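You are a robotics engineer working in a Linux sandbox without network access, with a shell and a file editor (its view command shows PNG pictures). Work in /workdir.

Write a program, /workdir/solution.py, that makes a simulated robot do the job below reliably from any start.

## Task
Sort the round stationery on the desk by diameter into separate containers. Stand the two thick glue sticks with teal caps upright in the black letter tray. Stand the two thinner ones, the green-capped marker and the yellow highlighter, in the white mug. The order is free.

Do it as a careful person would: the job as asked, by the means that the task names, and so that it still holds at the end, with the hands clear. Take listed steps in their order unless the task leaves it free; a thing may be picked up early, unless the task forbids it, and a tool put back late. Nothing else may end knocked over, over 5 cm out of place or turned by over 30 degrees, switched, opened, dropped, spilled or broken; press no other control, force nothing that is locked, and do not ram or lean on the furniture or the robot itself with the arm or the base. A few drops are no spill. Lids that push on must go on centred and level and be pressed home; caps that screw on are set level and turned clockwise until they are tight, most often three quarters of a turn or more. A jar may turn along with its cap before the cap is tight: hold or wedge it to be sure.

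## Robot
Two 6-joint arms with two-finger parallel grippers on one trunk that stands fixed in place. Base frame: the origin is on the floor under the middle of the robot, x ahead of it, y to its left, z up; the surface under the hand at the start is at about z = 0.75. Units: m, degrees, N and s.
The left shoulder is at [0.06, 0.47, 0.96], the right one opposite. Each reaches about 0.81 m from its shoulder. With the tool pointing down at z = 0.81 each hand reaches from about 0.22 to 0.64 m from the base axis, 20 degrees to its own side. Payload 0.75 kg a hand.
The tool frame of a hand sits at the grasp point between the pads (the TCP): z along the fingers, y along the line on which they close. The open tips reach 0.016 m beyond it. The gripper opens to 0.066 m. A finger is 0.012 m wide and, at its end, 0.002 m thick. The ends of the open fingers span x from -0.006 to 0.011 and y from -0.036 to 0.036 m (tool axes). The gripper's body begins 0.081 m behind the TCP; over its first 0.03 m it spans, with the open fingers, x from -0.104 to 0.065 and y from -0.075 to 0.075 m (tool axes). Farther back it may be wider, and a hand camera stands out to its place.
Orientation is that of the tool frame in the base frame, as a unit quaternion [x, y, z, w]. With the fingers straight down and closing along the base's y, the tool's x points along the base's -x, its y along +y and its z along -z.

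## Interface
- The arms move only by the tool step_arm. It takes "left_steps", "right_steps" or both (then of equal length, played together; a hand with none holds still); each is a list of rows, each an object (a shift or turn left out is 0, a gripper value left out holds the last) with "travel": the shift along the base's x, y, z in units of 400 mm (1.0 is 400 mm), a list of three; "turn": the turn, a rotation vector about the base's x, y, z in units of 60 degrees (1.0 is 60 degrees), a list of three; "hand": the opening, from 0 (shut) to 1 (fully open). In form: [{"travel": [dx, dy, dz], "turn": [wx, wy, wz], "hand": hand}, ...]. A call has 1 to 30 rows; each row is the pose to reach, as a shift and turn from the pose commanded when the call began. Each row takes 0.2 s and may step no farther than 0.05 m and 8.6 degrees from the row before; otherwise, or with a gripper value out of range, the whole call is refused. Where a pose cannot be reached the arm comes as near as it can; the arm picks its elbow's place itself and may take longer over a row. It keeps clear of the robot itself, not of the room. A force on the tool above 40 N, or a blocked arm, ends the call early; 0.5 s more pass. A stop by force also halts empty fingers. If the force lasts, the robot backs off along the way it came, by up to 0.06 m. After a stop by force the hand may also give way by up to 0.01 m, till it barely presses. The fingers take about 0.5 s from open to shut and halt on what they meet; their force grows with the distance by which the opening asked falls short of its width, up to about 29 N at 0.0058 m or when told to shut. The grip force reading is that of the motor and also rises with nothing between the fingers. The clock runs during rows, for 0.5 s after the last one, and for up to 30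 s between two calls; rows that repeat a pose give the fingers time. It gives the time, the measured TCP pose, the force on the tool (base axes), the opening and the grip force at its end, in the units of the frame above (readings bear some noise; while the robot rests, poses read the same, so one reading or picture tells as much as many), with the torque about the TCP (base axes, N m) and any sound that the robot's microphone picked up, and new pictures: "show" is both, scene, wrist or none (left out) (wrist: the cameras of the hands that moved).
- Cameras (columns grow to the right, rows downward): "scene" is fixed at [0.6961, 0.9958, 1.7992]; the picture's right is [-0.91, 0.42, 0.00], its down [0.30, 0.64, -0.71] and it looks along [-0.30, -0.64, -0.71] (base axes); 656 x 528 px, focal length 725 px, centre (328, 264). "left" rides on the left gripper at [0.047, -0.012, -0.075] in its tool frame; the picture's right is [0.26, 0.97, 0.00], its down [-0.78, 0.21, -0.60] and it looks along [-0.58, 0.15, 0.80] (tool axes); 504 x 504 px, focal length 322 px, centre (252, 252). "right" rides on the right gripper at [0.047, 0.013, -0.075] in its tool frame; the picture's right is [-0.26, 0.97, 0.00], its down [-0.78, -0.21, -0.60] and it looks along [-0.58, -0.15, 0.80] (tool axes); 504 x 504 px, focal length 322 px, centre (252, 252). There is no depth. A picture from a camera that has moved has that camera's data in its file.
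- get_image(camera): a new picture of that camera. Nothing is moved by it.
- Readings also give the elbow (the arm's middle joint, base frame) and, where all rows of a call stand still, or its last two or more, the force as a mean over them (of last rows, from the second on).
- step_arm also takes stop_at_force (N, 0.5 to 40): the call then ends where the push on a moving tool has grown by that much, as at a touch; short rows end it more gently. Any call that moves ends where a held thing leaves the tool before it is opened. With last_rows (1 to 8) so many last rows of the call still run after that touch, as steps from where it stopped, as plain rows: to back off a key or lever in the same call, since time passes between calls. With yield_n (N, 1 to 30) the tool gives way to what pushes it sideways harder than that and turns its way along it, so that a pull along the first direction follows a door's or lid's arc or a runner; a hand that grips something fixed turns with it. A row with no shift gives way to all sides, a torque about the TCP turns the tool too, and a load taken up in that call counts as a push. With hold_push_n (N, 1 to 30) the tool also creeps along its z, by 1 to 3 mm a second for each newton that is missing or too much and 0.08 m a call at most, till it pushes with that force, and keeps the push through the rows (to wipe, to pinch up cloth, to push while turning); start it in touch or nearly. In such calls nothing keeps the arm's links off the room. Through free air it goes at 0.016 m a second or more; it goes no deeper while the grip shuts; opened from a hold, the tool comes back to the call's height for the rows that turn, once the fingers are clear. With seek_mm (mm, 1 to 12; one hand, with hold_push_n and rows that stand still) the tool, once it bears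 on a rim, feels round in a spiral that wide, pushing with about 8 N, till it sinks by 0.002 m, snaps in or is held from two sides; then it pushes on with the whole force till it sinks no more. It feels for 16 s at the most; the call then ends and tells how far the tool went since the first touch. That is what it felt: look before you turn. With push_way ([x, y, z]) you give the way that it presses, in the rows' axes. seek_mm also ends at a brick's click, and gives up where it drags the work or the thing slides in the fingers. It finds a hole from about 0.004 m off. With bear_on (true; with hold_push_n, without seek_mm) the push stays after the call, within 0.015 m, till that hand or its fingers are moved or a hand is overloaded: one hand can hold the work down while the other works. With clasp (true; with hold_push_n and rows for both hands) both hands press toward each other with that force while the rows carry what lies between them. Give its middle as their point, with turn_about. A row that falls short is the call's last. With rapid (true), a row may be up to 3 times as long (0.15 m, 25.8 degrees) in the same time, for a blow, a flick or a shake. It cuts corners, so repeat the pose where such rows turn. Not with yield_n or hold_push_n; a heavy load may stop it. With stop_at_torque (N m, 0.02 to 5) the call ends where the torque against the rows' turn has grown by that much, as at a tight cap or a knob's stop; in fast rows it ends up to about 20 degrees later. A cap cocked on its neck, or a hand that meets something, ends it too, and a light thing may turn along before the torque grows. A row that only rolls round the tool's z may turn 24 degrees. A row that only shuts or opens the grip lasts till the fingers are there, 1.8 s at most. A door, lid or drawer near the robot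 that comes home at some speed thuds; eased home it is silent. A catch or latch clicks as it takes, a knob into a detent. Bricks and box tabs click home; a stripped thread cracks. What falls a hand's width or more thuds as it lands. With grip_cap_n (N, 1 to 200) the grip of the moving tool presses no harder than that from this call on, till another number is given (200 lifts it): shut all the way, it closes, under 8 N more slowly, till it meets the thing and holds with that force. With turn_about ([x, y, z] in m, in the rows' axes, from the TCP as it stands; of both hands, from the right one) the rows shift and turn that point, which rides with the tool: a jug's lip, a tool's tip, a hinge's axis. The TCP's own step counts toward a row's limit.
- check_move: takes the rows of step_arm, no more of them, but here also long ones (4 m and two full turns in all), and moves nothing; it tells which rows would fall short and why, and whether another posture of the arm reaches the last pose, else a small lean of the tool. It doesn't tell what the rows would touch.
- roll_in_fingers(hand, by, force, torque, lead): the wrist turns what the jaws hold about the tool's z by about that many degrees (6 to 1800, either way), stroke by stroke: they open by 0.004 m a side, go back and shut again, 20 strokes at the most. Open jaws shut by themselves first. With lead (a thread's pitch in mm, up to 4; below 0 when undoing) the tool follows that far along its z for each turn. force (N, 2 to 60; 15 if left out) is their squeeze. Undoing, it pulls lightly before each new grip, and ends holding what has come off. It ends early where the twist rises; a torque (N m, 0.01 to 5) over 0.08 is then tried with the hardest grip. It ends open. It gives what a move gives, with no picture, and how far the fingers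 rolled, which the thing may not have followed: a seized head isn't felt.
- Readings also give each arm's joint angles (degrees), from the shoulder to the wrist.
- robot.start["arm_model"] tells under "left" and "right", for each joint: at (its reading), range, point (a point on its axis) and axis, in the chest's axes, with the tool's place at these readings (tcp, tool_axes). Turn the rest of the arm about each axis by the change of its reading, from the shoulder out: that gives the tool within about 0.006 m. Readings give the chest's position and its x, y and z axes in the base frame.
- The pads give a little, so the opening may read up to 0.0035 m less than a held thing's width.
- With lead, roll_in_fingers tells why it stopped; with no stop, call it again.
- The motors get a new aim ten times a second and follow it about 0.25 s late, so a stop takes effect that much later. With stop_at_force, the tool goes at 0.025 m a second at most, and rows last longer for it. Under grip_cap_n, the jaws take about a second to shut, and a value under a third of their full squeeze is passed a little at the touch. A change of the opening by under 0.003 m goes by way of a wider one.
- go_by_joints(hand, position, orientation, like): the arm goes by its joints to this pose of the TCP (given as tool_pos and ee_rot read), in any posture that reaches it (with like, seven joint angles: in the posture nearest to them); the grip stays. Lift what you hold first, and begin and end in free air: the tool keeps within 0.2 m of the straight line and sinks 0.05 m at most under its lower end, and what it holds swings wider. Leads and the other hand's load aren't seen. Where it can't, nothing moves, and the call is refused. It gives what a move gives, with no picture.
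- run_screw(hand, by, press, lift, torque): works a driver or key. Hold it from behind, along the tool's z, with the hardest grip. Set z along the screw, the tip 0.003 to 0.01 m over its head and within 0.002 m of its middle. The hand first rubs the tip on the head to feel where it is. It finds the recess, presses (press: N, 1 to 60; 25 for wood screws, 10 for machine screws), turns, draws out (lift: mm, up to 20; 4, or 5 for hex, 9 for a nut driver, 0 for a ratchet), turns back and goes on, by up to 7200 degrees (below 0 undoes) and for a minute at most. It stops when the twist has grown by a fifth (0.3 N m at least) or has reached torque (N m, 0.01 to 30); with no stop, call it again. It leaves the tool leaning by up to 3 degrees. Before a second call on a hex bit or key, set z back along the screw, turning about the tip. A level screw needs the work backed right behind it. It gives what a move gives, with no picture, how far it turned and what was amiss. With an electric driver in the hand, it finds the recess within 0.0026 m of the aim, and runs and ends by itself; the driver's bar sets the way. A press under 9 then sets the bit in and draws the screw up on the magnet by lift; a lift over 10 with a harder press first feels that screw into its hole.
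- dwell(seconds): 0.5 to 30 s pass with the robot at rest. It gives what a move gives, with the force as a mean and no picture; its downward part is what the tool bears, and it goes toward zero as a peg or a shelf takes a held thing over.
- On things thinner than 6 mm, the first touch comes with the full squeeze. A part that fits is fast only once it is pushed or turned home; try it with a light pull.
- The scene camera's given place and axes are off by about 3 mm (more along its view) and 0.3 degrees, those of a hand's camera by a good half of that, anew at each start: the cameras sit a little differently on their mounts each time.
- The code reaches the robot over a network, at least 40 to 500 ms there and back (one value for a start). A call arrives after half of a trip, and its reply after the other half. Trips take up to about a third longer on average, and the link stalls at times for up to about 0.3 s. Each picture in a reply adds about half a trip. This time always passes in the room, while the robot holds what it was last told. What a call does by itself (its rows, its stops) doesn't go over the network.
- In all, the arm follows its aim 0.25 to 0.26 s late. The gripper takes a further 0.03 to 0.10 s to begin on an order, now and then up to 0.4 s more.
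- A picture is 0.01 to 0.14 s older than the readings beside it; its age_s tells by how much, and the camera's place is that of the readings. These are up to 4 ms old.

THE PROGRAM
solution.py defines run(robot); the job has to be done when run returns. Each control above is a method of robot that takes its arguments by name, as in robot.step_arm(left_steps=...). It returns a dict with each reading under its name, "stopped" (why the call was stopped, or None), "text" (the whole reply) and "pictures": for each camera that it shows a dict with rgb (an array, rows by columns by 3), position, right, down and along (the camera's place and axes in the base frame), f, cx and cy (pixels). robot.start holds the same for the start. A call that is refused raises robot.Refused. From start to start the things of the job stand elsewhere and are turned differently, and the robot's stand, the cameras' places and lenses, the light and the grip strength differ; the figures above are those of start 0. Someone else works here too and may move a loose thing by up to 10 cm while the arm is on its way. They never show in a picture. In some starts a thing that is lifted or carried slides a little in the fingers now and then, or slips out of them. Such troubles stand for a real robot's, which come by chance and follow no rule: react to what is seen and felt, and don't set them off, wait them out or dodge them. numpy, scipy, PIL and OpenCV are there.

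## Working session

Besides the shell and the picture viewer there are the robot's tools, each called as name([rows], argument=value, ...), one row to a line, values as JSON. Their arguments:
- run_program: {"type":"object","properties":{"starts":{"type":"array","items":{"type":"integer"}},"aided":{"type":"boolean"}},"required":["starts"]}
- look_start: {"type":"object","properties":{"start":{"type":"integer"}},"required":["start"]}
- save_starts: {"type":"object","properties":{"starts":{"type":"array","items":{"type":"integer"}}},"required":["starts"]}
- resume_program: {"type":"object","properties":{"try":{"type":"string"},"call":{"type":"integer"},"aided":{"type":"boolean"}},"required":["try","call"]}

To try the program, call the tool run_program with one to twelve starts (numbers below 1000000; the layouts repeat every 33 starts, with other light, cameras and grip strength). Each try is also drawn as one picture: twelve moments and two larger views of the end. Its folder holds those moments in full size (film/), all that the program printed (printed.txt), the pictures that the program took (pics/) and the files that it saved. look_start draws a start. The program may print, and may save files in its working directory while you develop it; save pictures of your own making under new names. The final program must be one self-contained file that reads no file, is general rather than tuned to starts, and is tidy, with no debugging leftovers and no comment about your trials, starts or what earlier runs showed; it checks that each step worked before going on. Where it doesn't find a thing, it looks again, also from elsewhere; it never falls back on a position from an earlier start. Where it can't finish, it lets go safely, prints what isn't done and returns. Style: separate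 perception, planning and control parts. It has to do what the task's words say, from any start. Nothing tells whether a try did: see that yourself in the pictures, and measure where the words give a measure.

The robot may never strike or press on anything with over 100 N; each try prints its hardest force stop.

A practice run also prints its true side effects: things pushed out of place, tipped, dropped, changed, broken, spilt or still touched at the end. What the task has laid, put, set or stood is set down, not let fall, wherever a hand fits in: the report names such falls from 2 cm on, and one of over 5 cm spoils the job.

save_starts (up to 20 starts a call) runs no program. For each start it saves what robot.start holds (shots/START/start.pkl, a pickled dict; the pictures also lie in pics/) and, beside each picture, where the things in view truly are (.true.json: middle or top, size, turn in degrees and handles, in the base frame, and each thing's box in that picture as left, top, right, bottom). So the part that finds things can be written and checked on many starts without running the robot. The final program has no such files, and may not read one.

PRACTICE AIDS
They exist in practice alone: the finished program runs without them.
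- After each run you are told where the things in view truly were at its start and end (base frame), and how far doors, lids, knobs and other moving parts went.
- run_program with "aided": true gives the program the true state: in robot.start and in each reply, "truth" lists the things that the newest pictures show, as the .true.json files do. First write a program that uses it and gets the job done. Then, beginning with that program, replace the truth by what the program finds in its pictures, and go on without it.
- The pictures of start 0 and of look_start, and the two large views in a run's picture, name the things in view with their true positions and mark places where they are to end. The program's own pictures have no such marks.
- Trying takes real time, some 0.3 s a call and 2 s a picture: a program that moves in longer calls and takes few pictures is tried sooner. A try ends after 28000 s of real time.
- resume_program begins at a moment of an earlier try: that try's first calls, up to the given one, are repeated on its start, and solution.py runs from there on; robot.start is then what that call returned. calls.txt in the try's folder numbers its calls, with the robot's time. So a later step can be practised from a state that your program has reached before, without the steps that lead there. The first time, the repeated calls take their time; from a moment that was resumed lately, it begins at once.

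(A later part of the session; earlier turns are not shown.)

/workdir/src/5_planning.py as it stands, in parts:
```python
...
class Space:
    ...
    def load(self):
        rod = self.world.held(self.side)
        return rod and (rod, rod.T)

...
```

View /workdir/runs/036_start180/film.png

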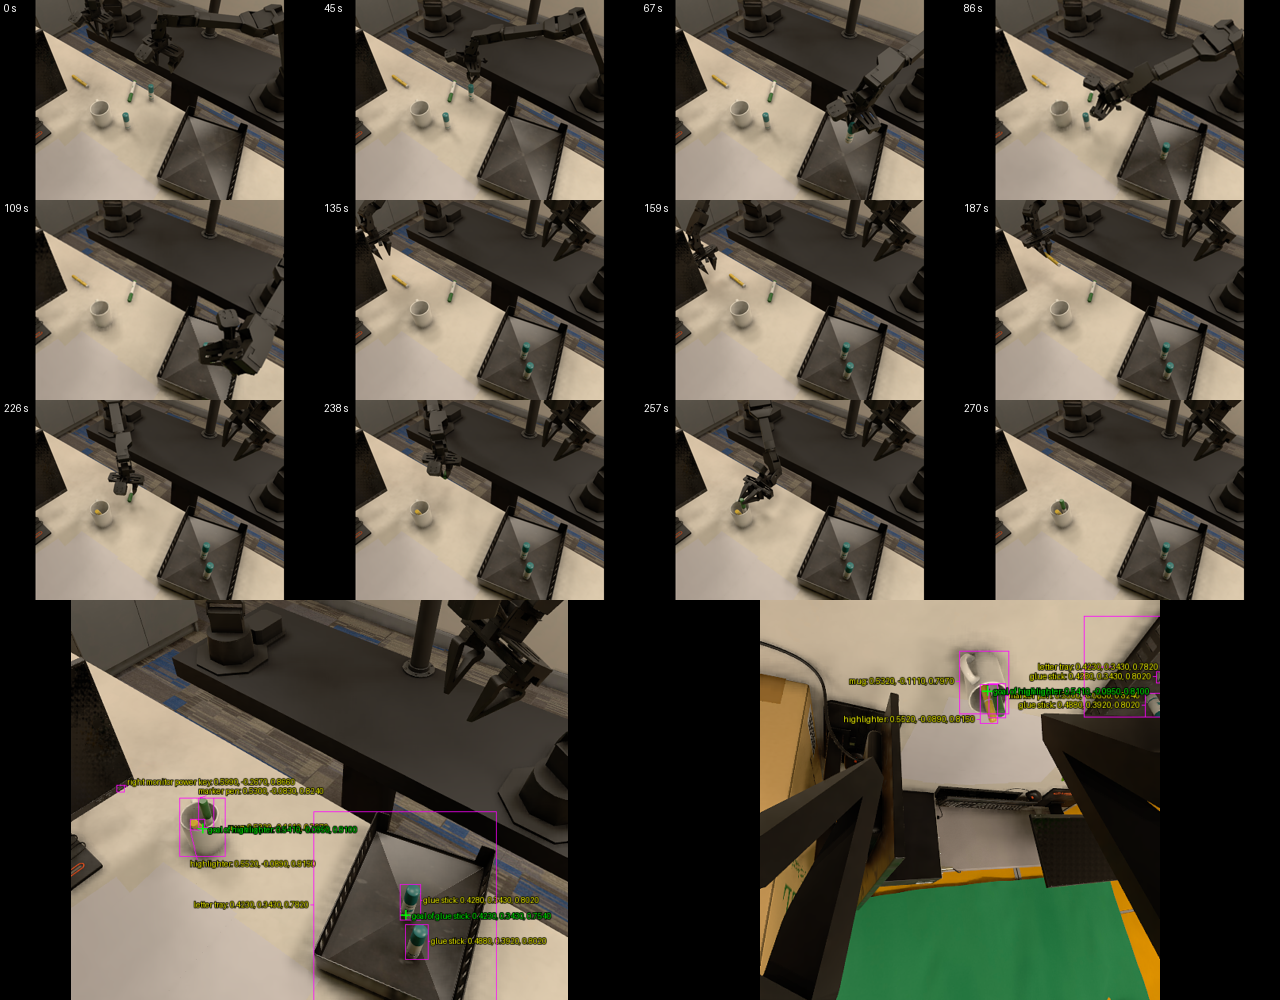

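View /workdir/runs/036_start177/film.png

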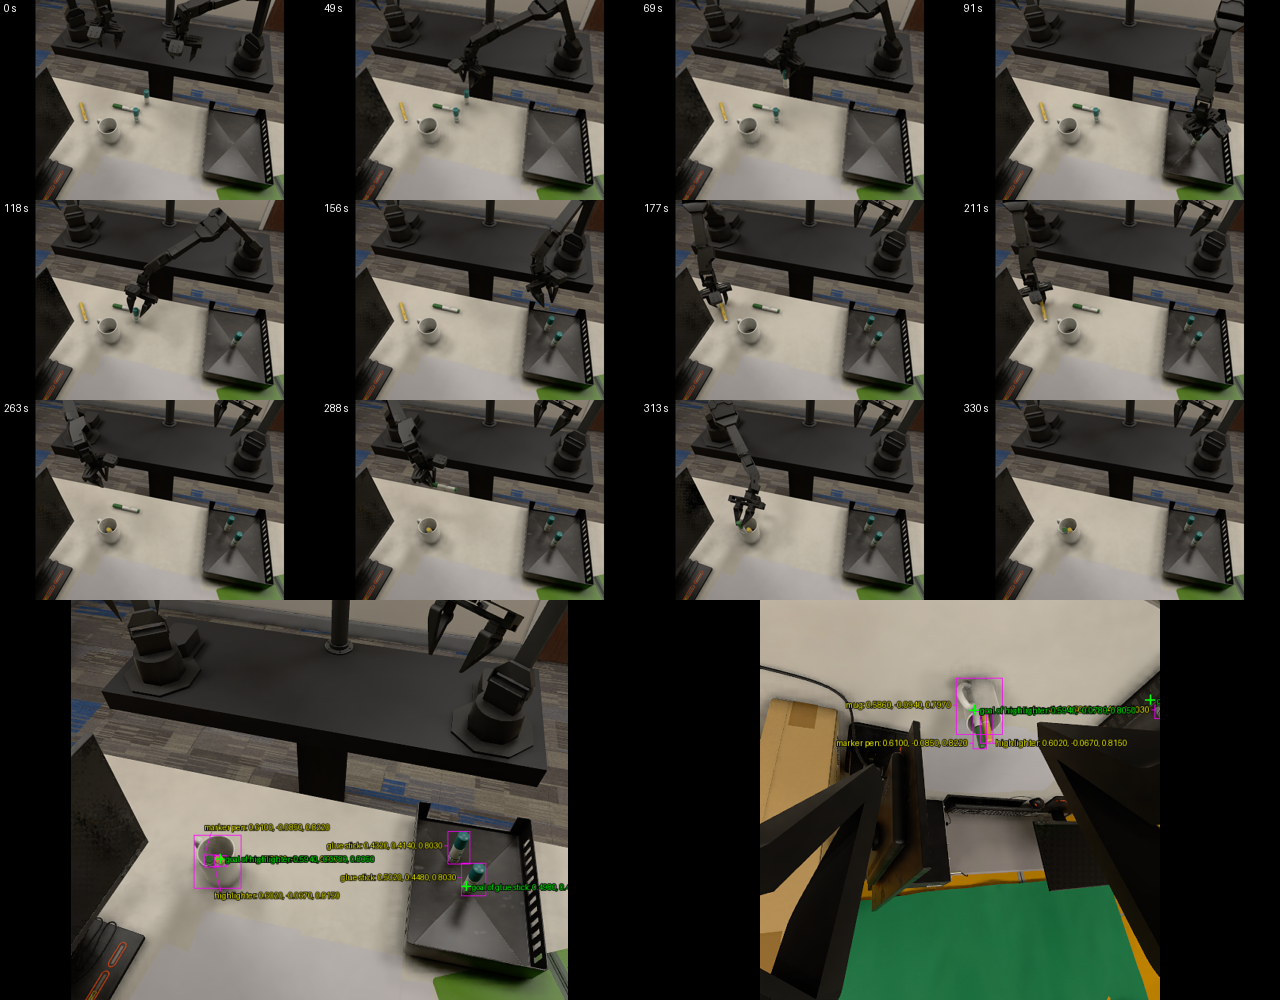

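View /workdir/runs/036_start169/film.png

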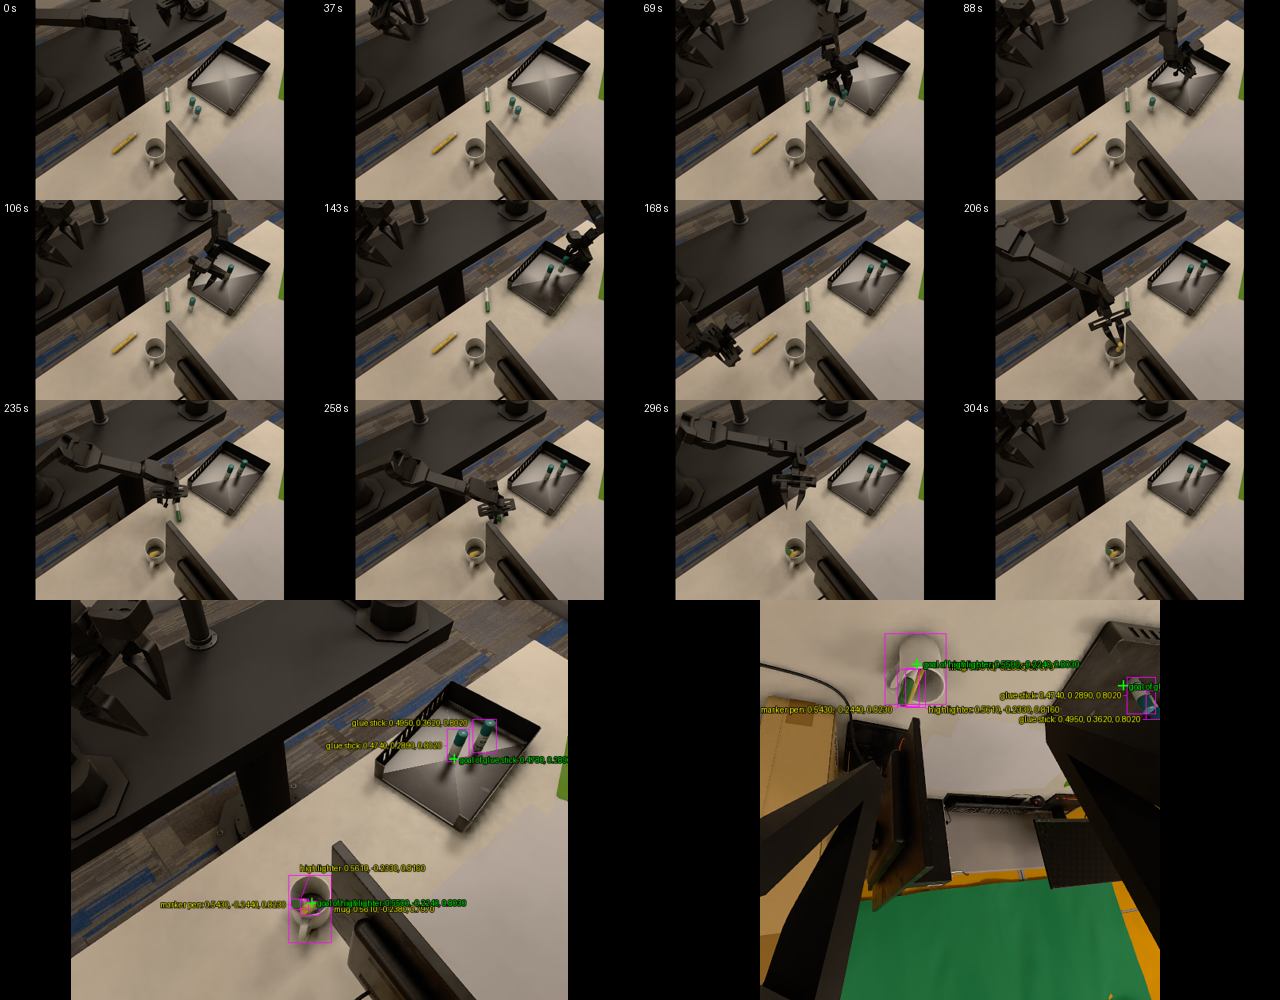

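View /workdir/runs/036_start173/film.png

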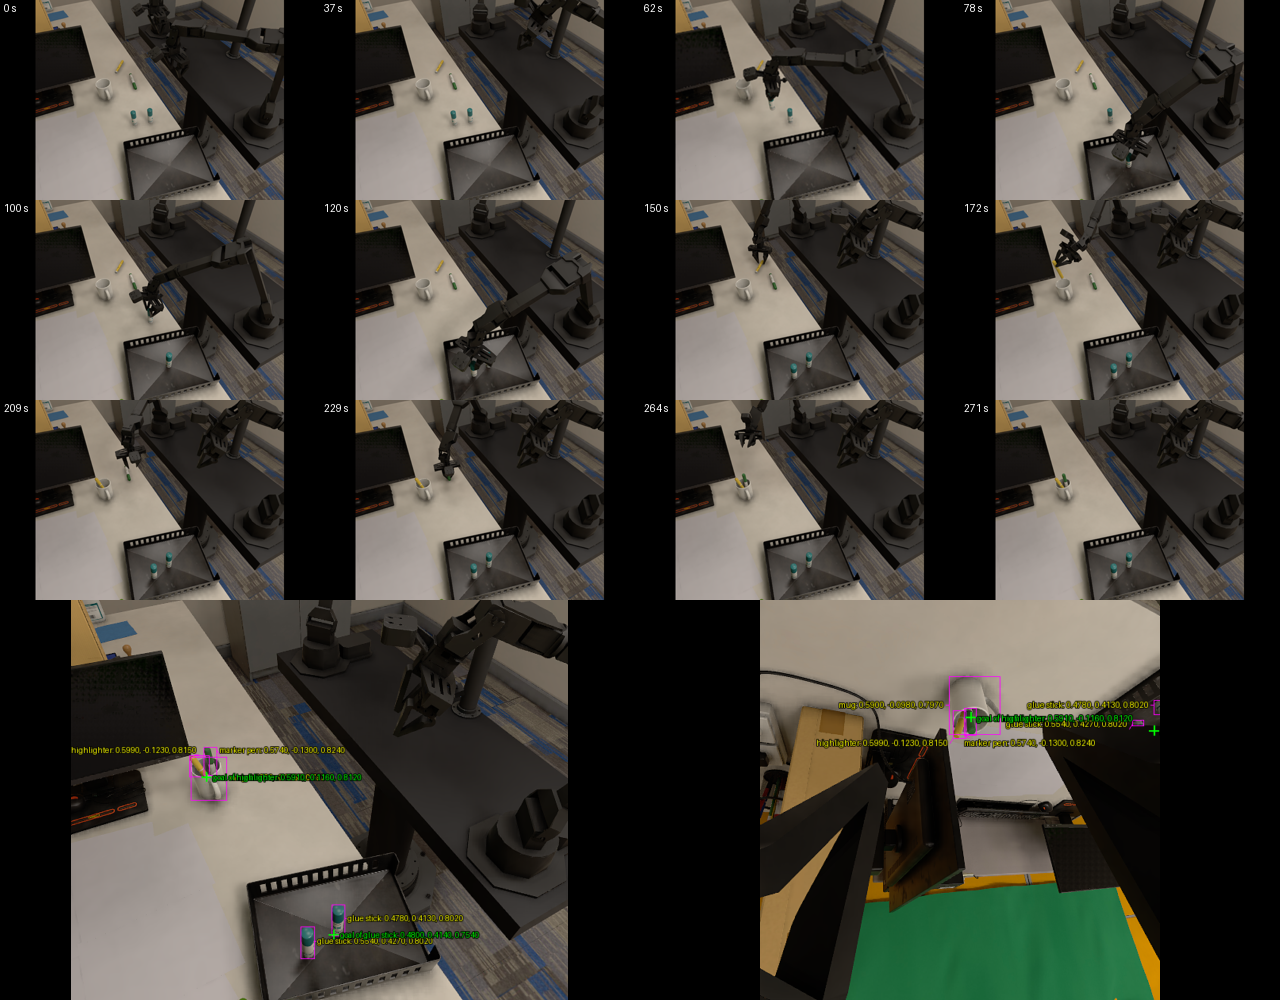

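```bash
cd /workdir; cat > /tmp/strip.py <<'E'
import sys,glob,json,cv2,numpy as np
# run, x, y, first call, last call
rows=[]
for spec in sys.argv[2:]:
    run,x,y,a,b=spec.split(',');tiles=[]
    for f in sorted(glob.glob(f'runs/{run}/pics/*_scene.png')):
        k=int(f.split('/')[-1][:3])
        if not int(a)<=k<=int(b): continue
        j=json.load(open(glob.glob(f'runs/{run}/pics/000_scene.json')[0]))
        d=np.array([float(x),float(y),.76])-j['position']
        u=j['cx']+j['f']*d@j['right']/(d@j['along']);v=j['cy']+j['f']*d@j['down']/(d@j['along'])
        im=cv2.copyMakeBorder(cv2.imread(f),100,100,100,100,0)
        t=cv2.resize(im[int(v)+20:int(v)+180,int(u)+20:int(u)+180],(200,200)).copy()
        cv2.drawMarker(t,(100,100),(255,0,255),0,8);cv2.putText(t,f'{run[-3:]}:{k}',(2,14),0,.5,(0,255,255));tiles.append(t)
    tiles=(tiles+[np.zeros((200,200,3),'u1')]*7)[:7];rows.append(np.hstack(tiles))
cv2.imwrite(sys.argv[1],np.vstack(rows))
E
for s in 169 173 180 177; do echo $s; for f in runs/036_start$s/pics/*_scene.png; do k=$((10#$(basename $f | cut -c1-3))); echo -n "$k:$(grep "^$k " runs/036_start$s/calls.txt | awk '{print int($2)}') "; done; echo; done; cat runs/036_start169/pics/000_scene.json
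```

```text
169
0: 6:32 12:44 18:53 21:61 23:67 25:74 27:78 31:87 34:93 36:100 40:109 45:117 49:124 52:136 55:142 57:146 59:150 61:154 64:163 67:168 74:183 77:190 80:200 82:205 84:210 87:217 89:227 91:232 94:235 97:244 101:251 103:256 106:260 109:267 112:277 114:282 116:286 119:295 121:300 124: 127: 130: 
173
0: 6:32 12:43 18:52 20:56 22:61 24:67 27:72 29:76 32:82 35:90 39:95 43:103 45:108 47:113 49:118 51:120 53:123 57:130 60:139 63:145 69:158 71:167 73:171 75:177 77:180 81:188 83:196 86:202 89:208 93:218 95:219 97:224 100:234 103:244 105:250 107:254 109:256 112:264 114:269 117: 120: 123: 
180
0: 6:29 12:41 18:50 20:53 22:58 24:65 26:70 29:74 31:77 34:84 37:88 41:95 43:100 45:105 47:109 49:113 53:119 56:124 59:132 62:137 68:147 70:150 72:154 74:157 77:162 80:167 83:171 85:173 88:177 92:185 95:195 98:201 100:205 103:211 106:219 108:221 111:225 115:232 118:243 120:247 122:251 124:253 127:259 131:269 133: 136: 139: 
177
0: 6:31 12:45 19:58 21:62 25:78 27:83 30:89 33:93 37:100 40:108 46:119 50:129 52:137 55:143 58:148 60:152 62:156 66:166 69:171 72:177 78:192 80:194 83:200 85:205 88:210 91:223 94:234 97:240 99:244 101:249 104:260 106:263 109:269 113:276 117:287 121:303 124:307 126:311 128:316 131:322 135: 138: 142: 145: 
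{"position": [0.7607, -0.3755, 1.6036], "right": [0.6352, 0.7724, 0.0], "down": [0.659, -0.5419, -0.5216], "along": [-0.4029, 0.3313, -0.8532], "f": 561.1, "cx": 328.0, "cy": 264.0, "age_s": 0.042}
```

```bash
cd /workdir; python /tmp/strip.py /tmp/strip_036.png 036_start169,0.378,-0.018,87,106 036_start173,0.416,-0.147,77,97 036_start180,0.444,-0.367,62,83 036_start180,0.444,-0.367,80,98 036_start177,0.508,-0.258,66,88
```

```text
(no output)
```

View /tmp/strip_036.png

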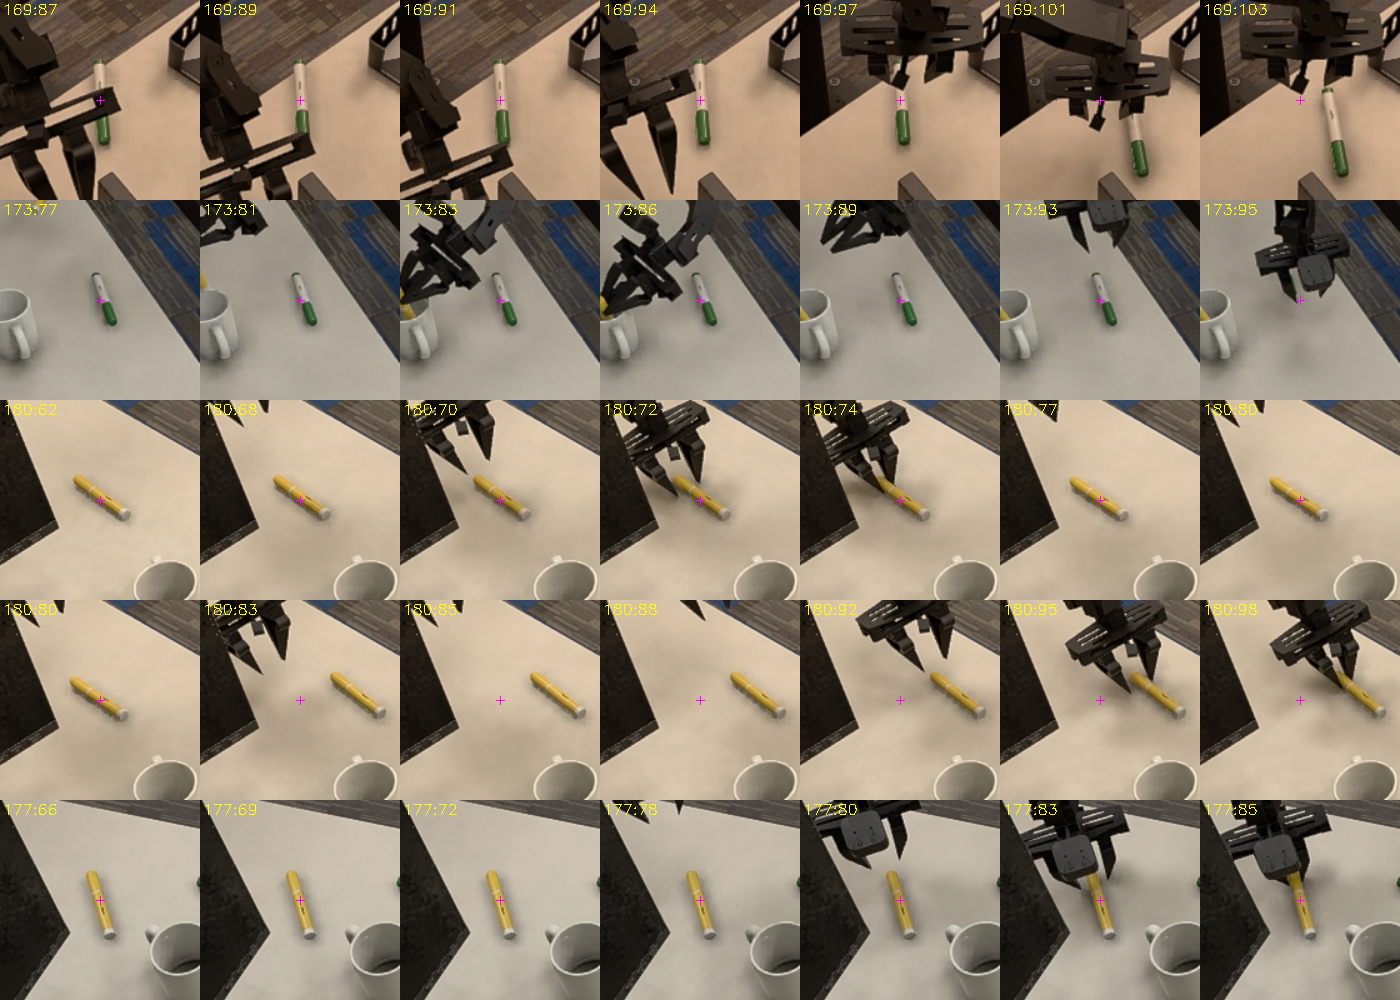

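```bash
cd /workdir; python - <<'E'
import cv2,numpy as np,json
rows=[]
for run,ks in (('036_start173',(93,95,97,100)),('036_start169',(94,97,101,103))):
    t=[]
    for k in ks:
        im=cv2.resize(cv2.imread(f'runs/{run}/pics/{k:03d}_right.png'),(350,350))
        j=json.load(open(f'runs/{run}/pics/{k:03d}_right.json'))
        cv2.putText(im,f"{run[-3:]}:{k} cam z {j['position'][2]:.3f}",(2,14),0,.5,(0,255,255));t.append(im)
    rows.append(np.hstack(t))
cv2.imwrite('/tmp/w036.png',np.vstack(rows))
E
python /tmp/strip.py /tmp/strip_173.png 036_start173,0.416,-0.147,93,109
python - <<'E'
import cv2,numpy as np
cv2.imwrite('/tmp/w036b.png',np.vstack([cv2.imread('/tmp/w036.png'),cv2.imread('/tmp/strip_173.png')]))
E
```

```text
(no output)
```

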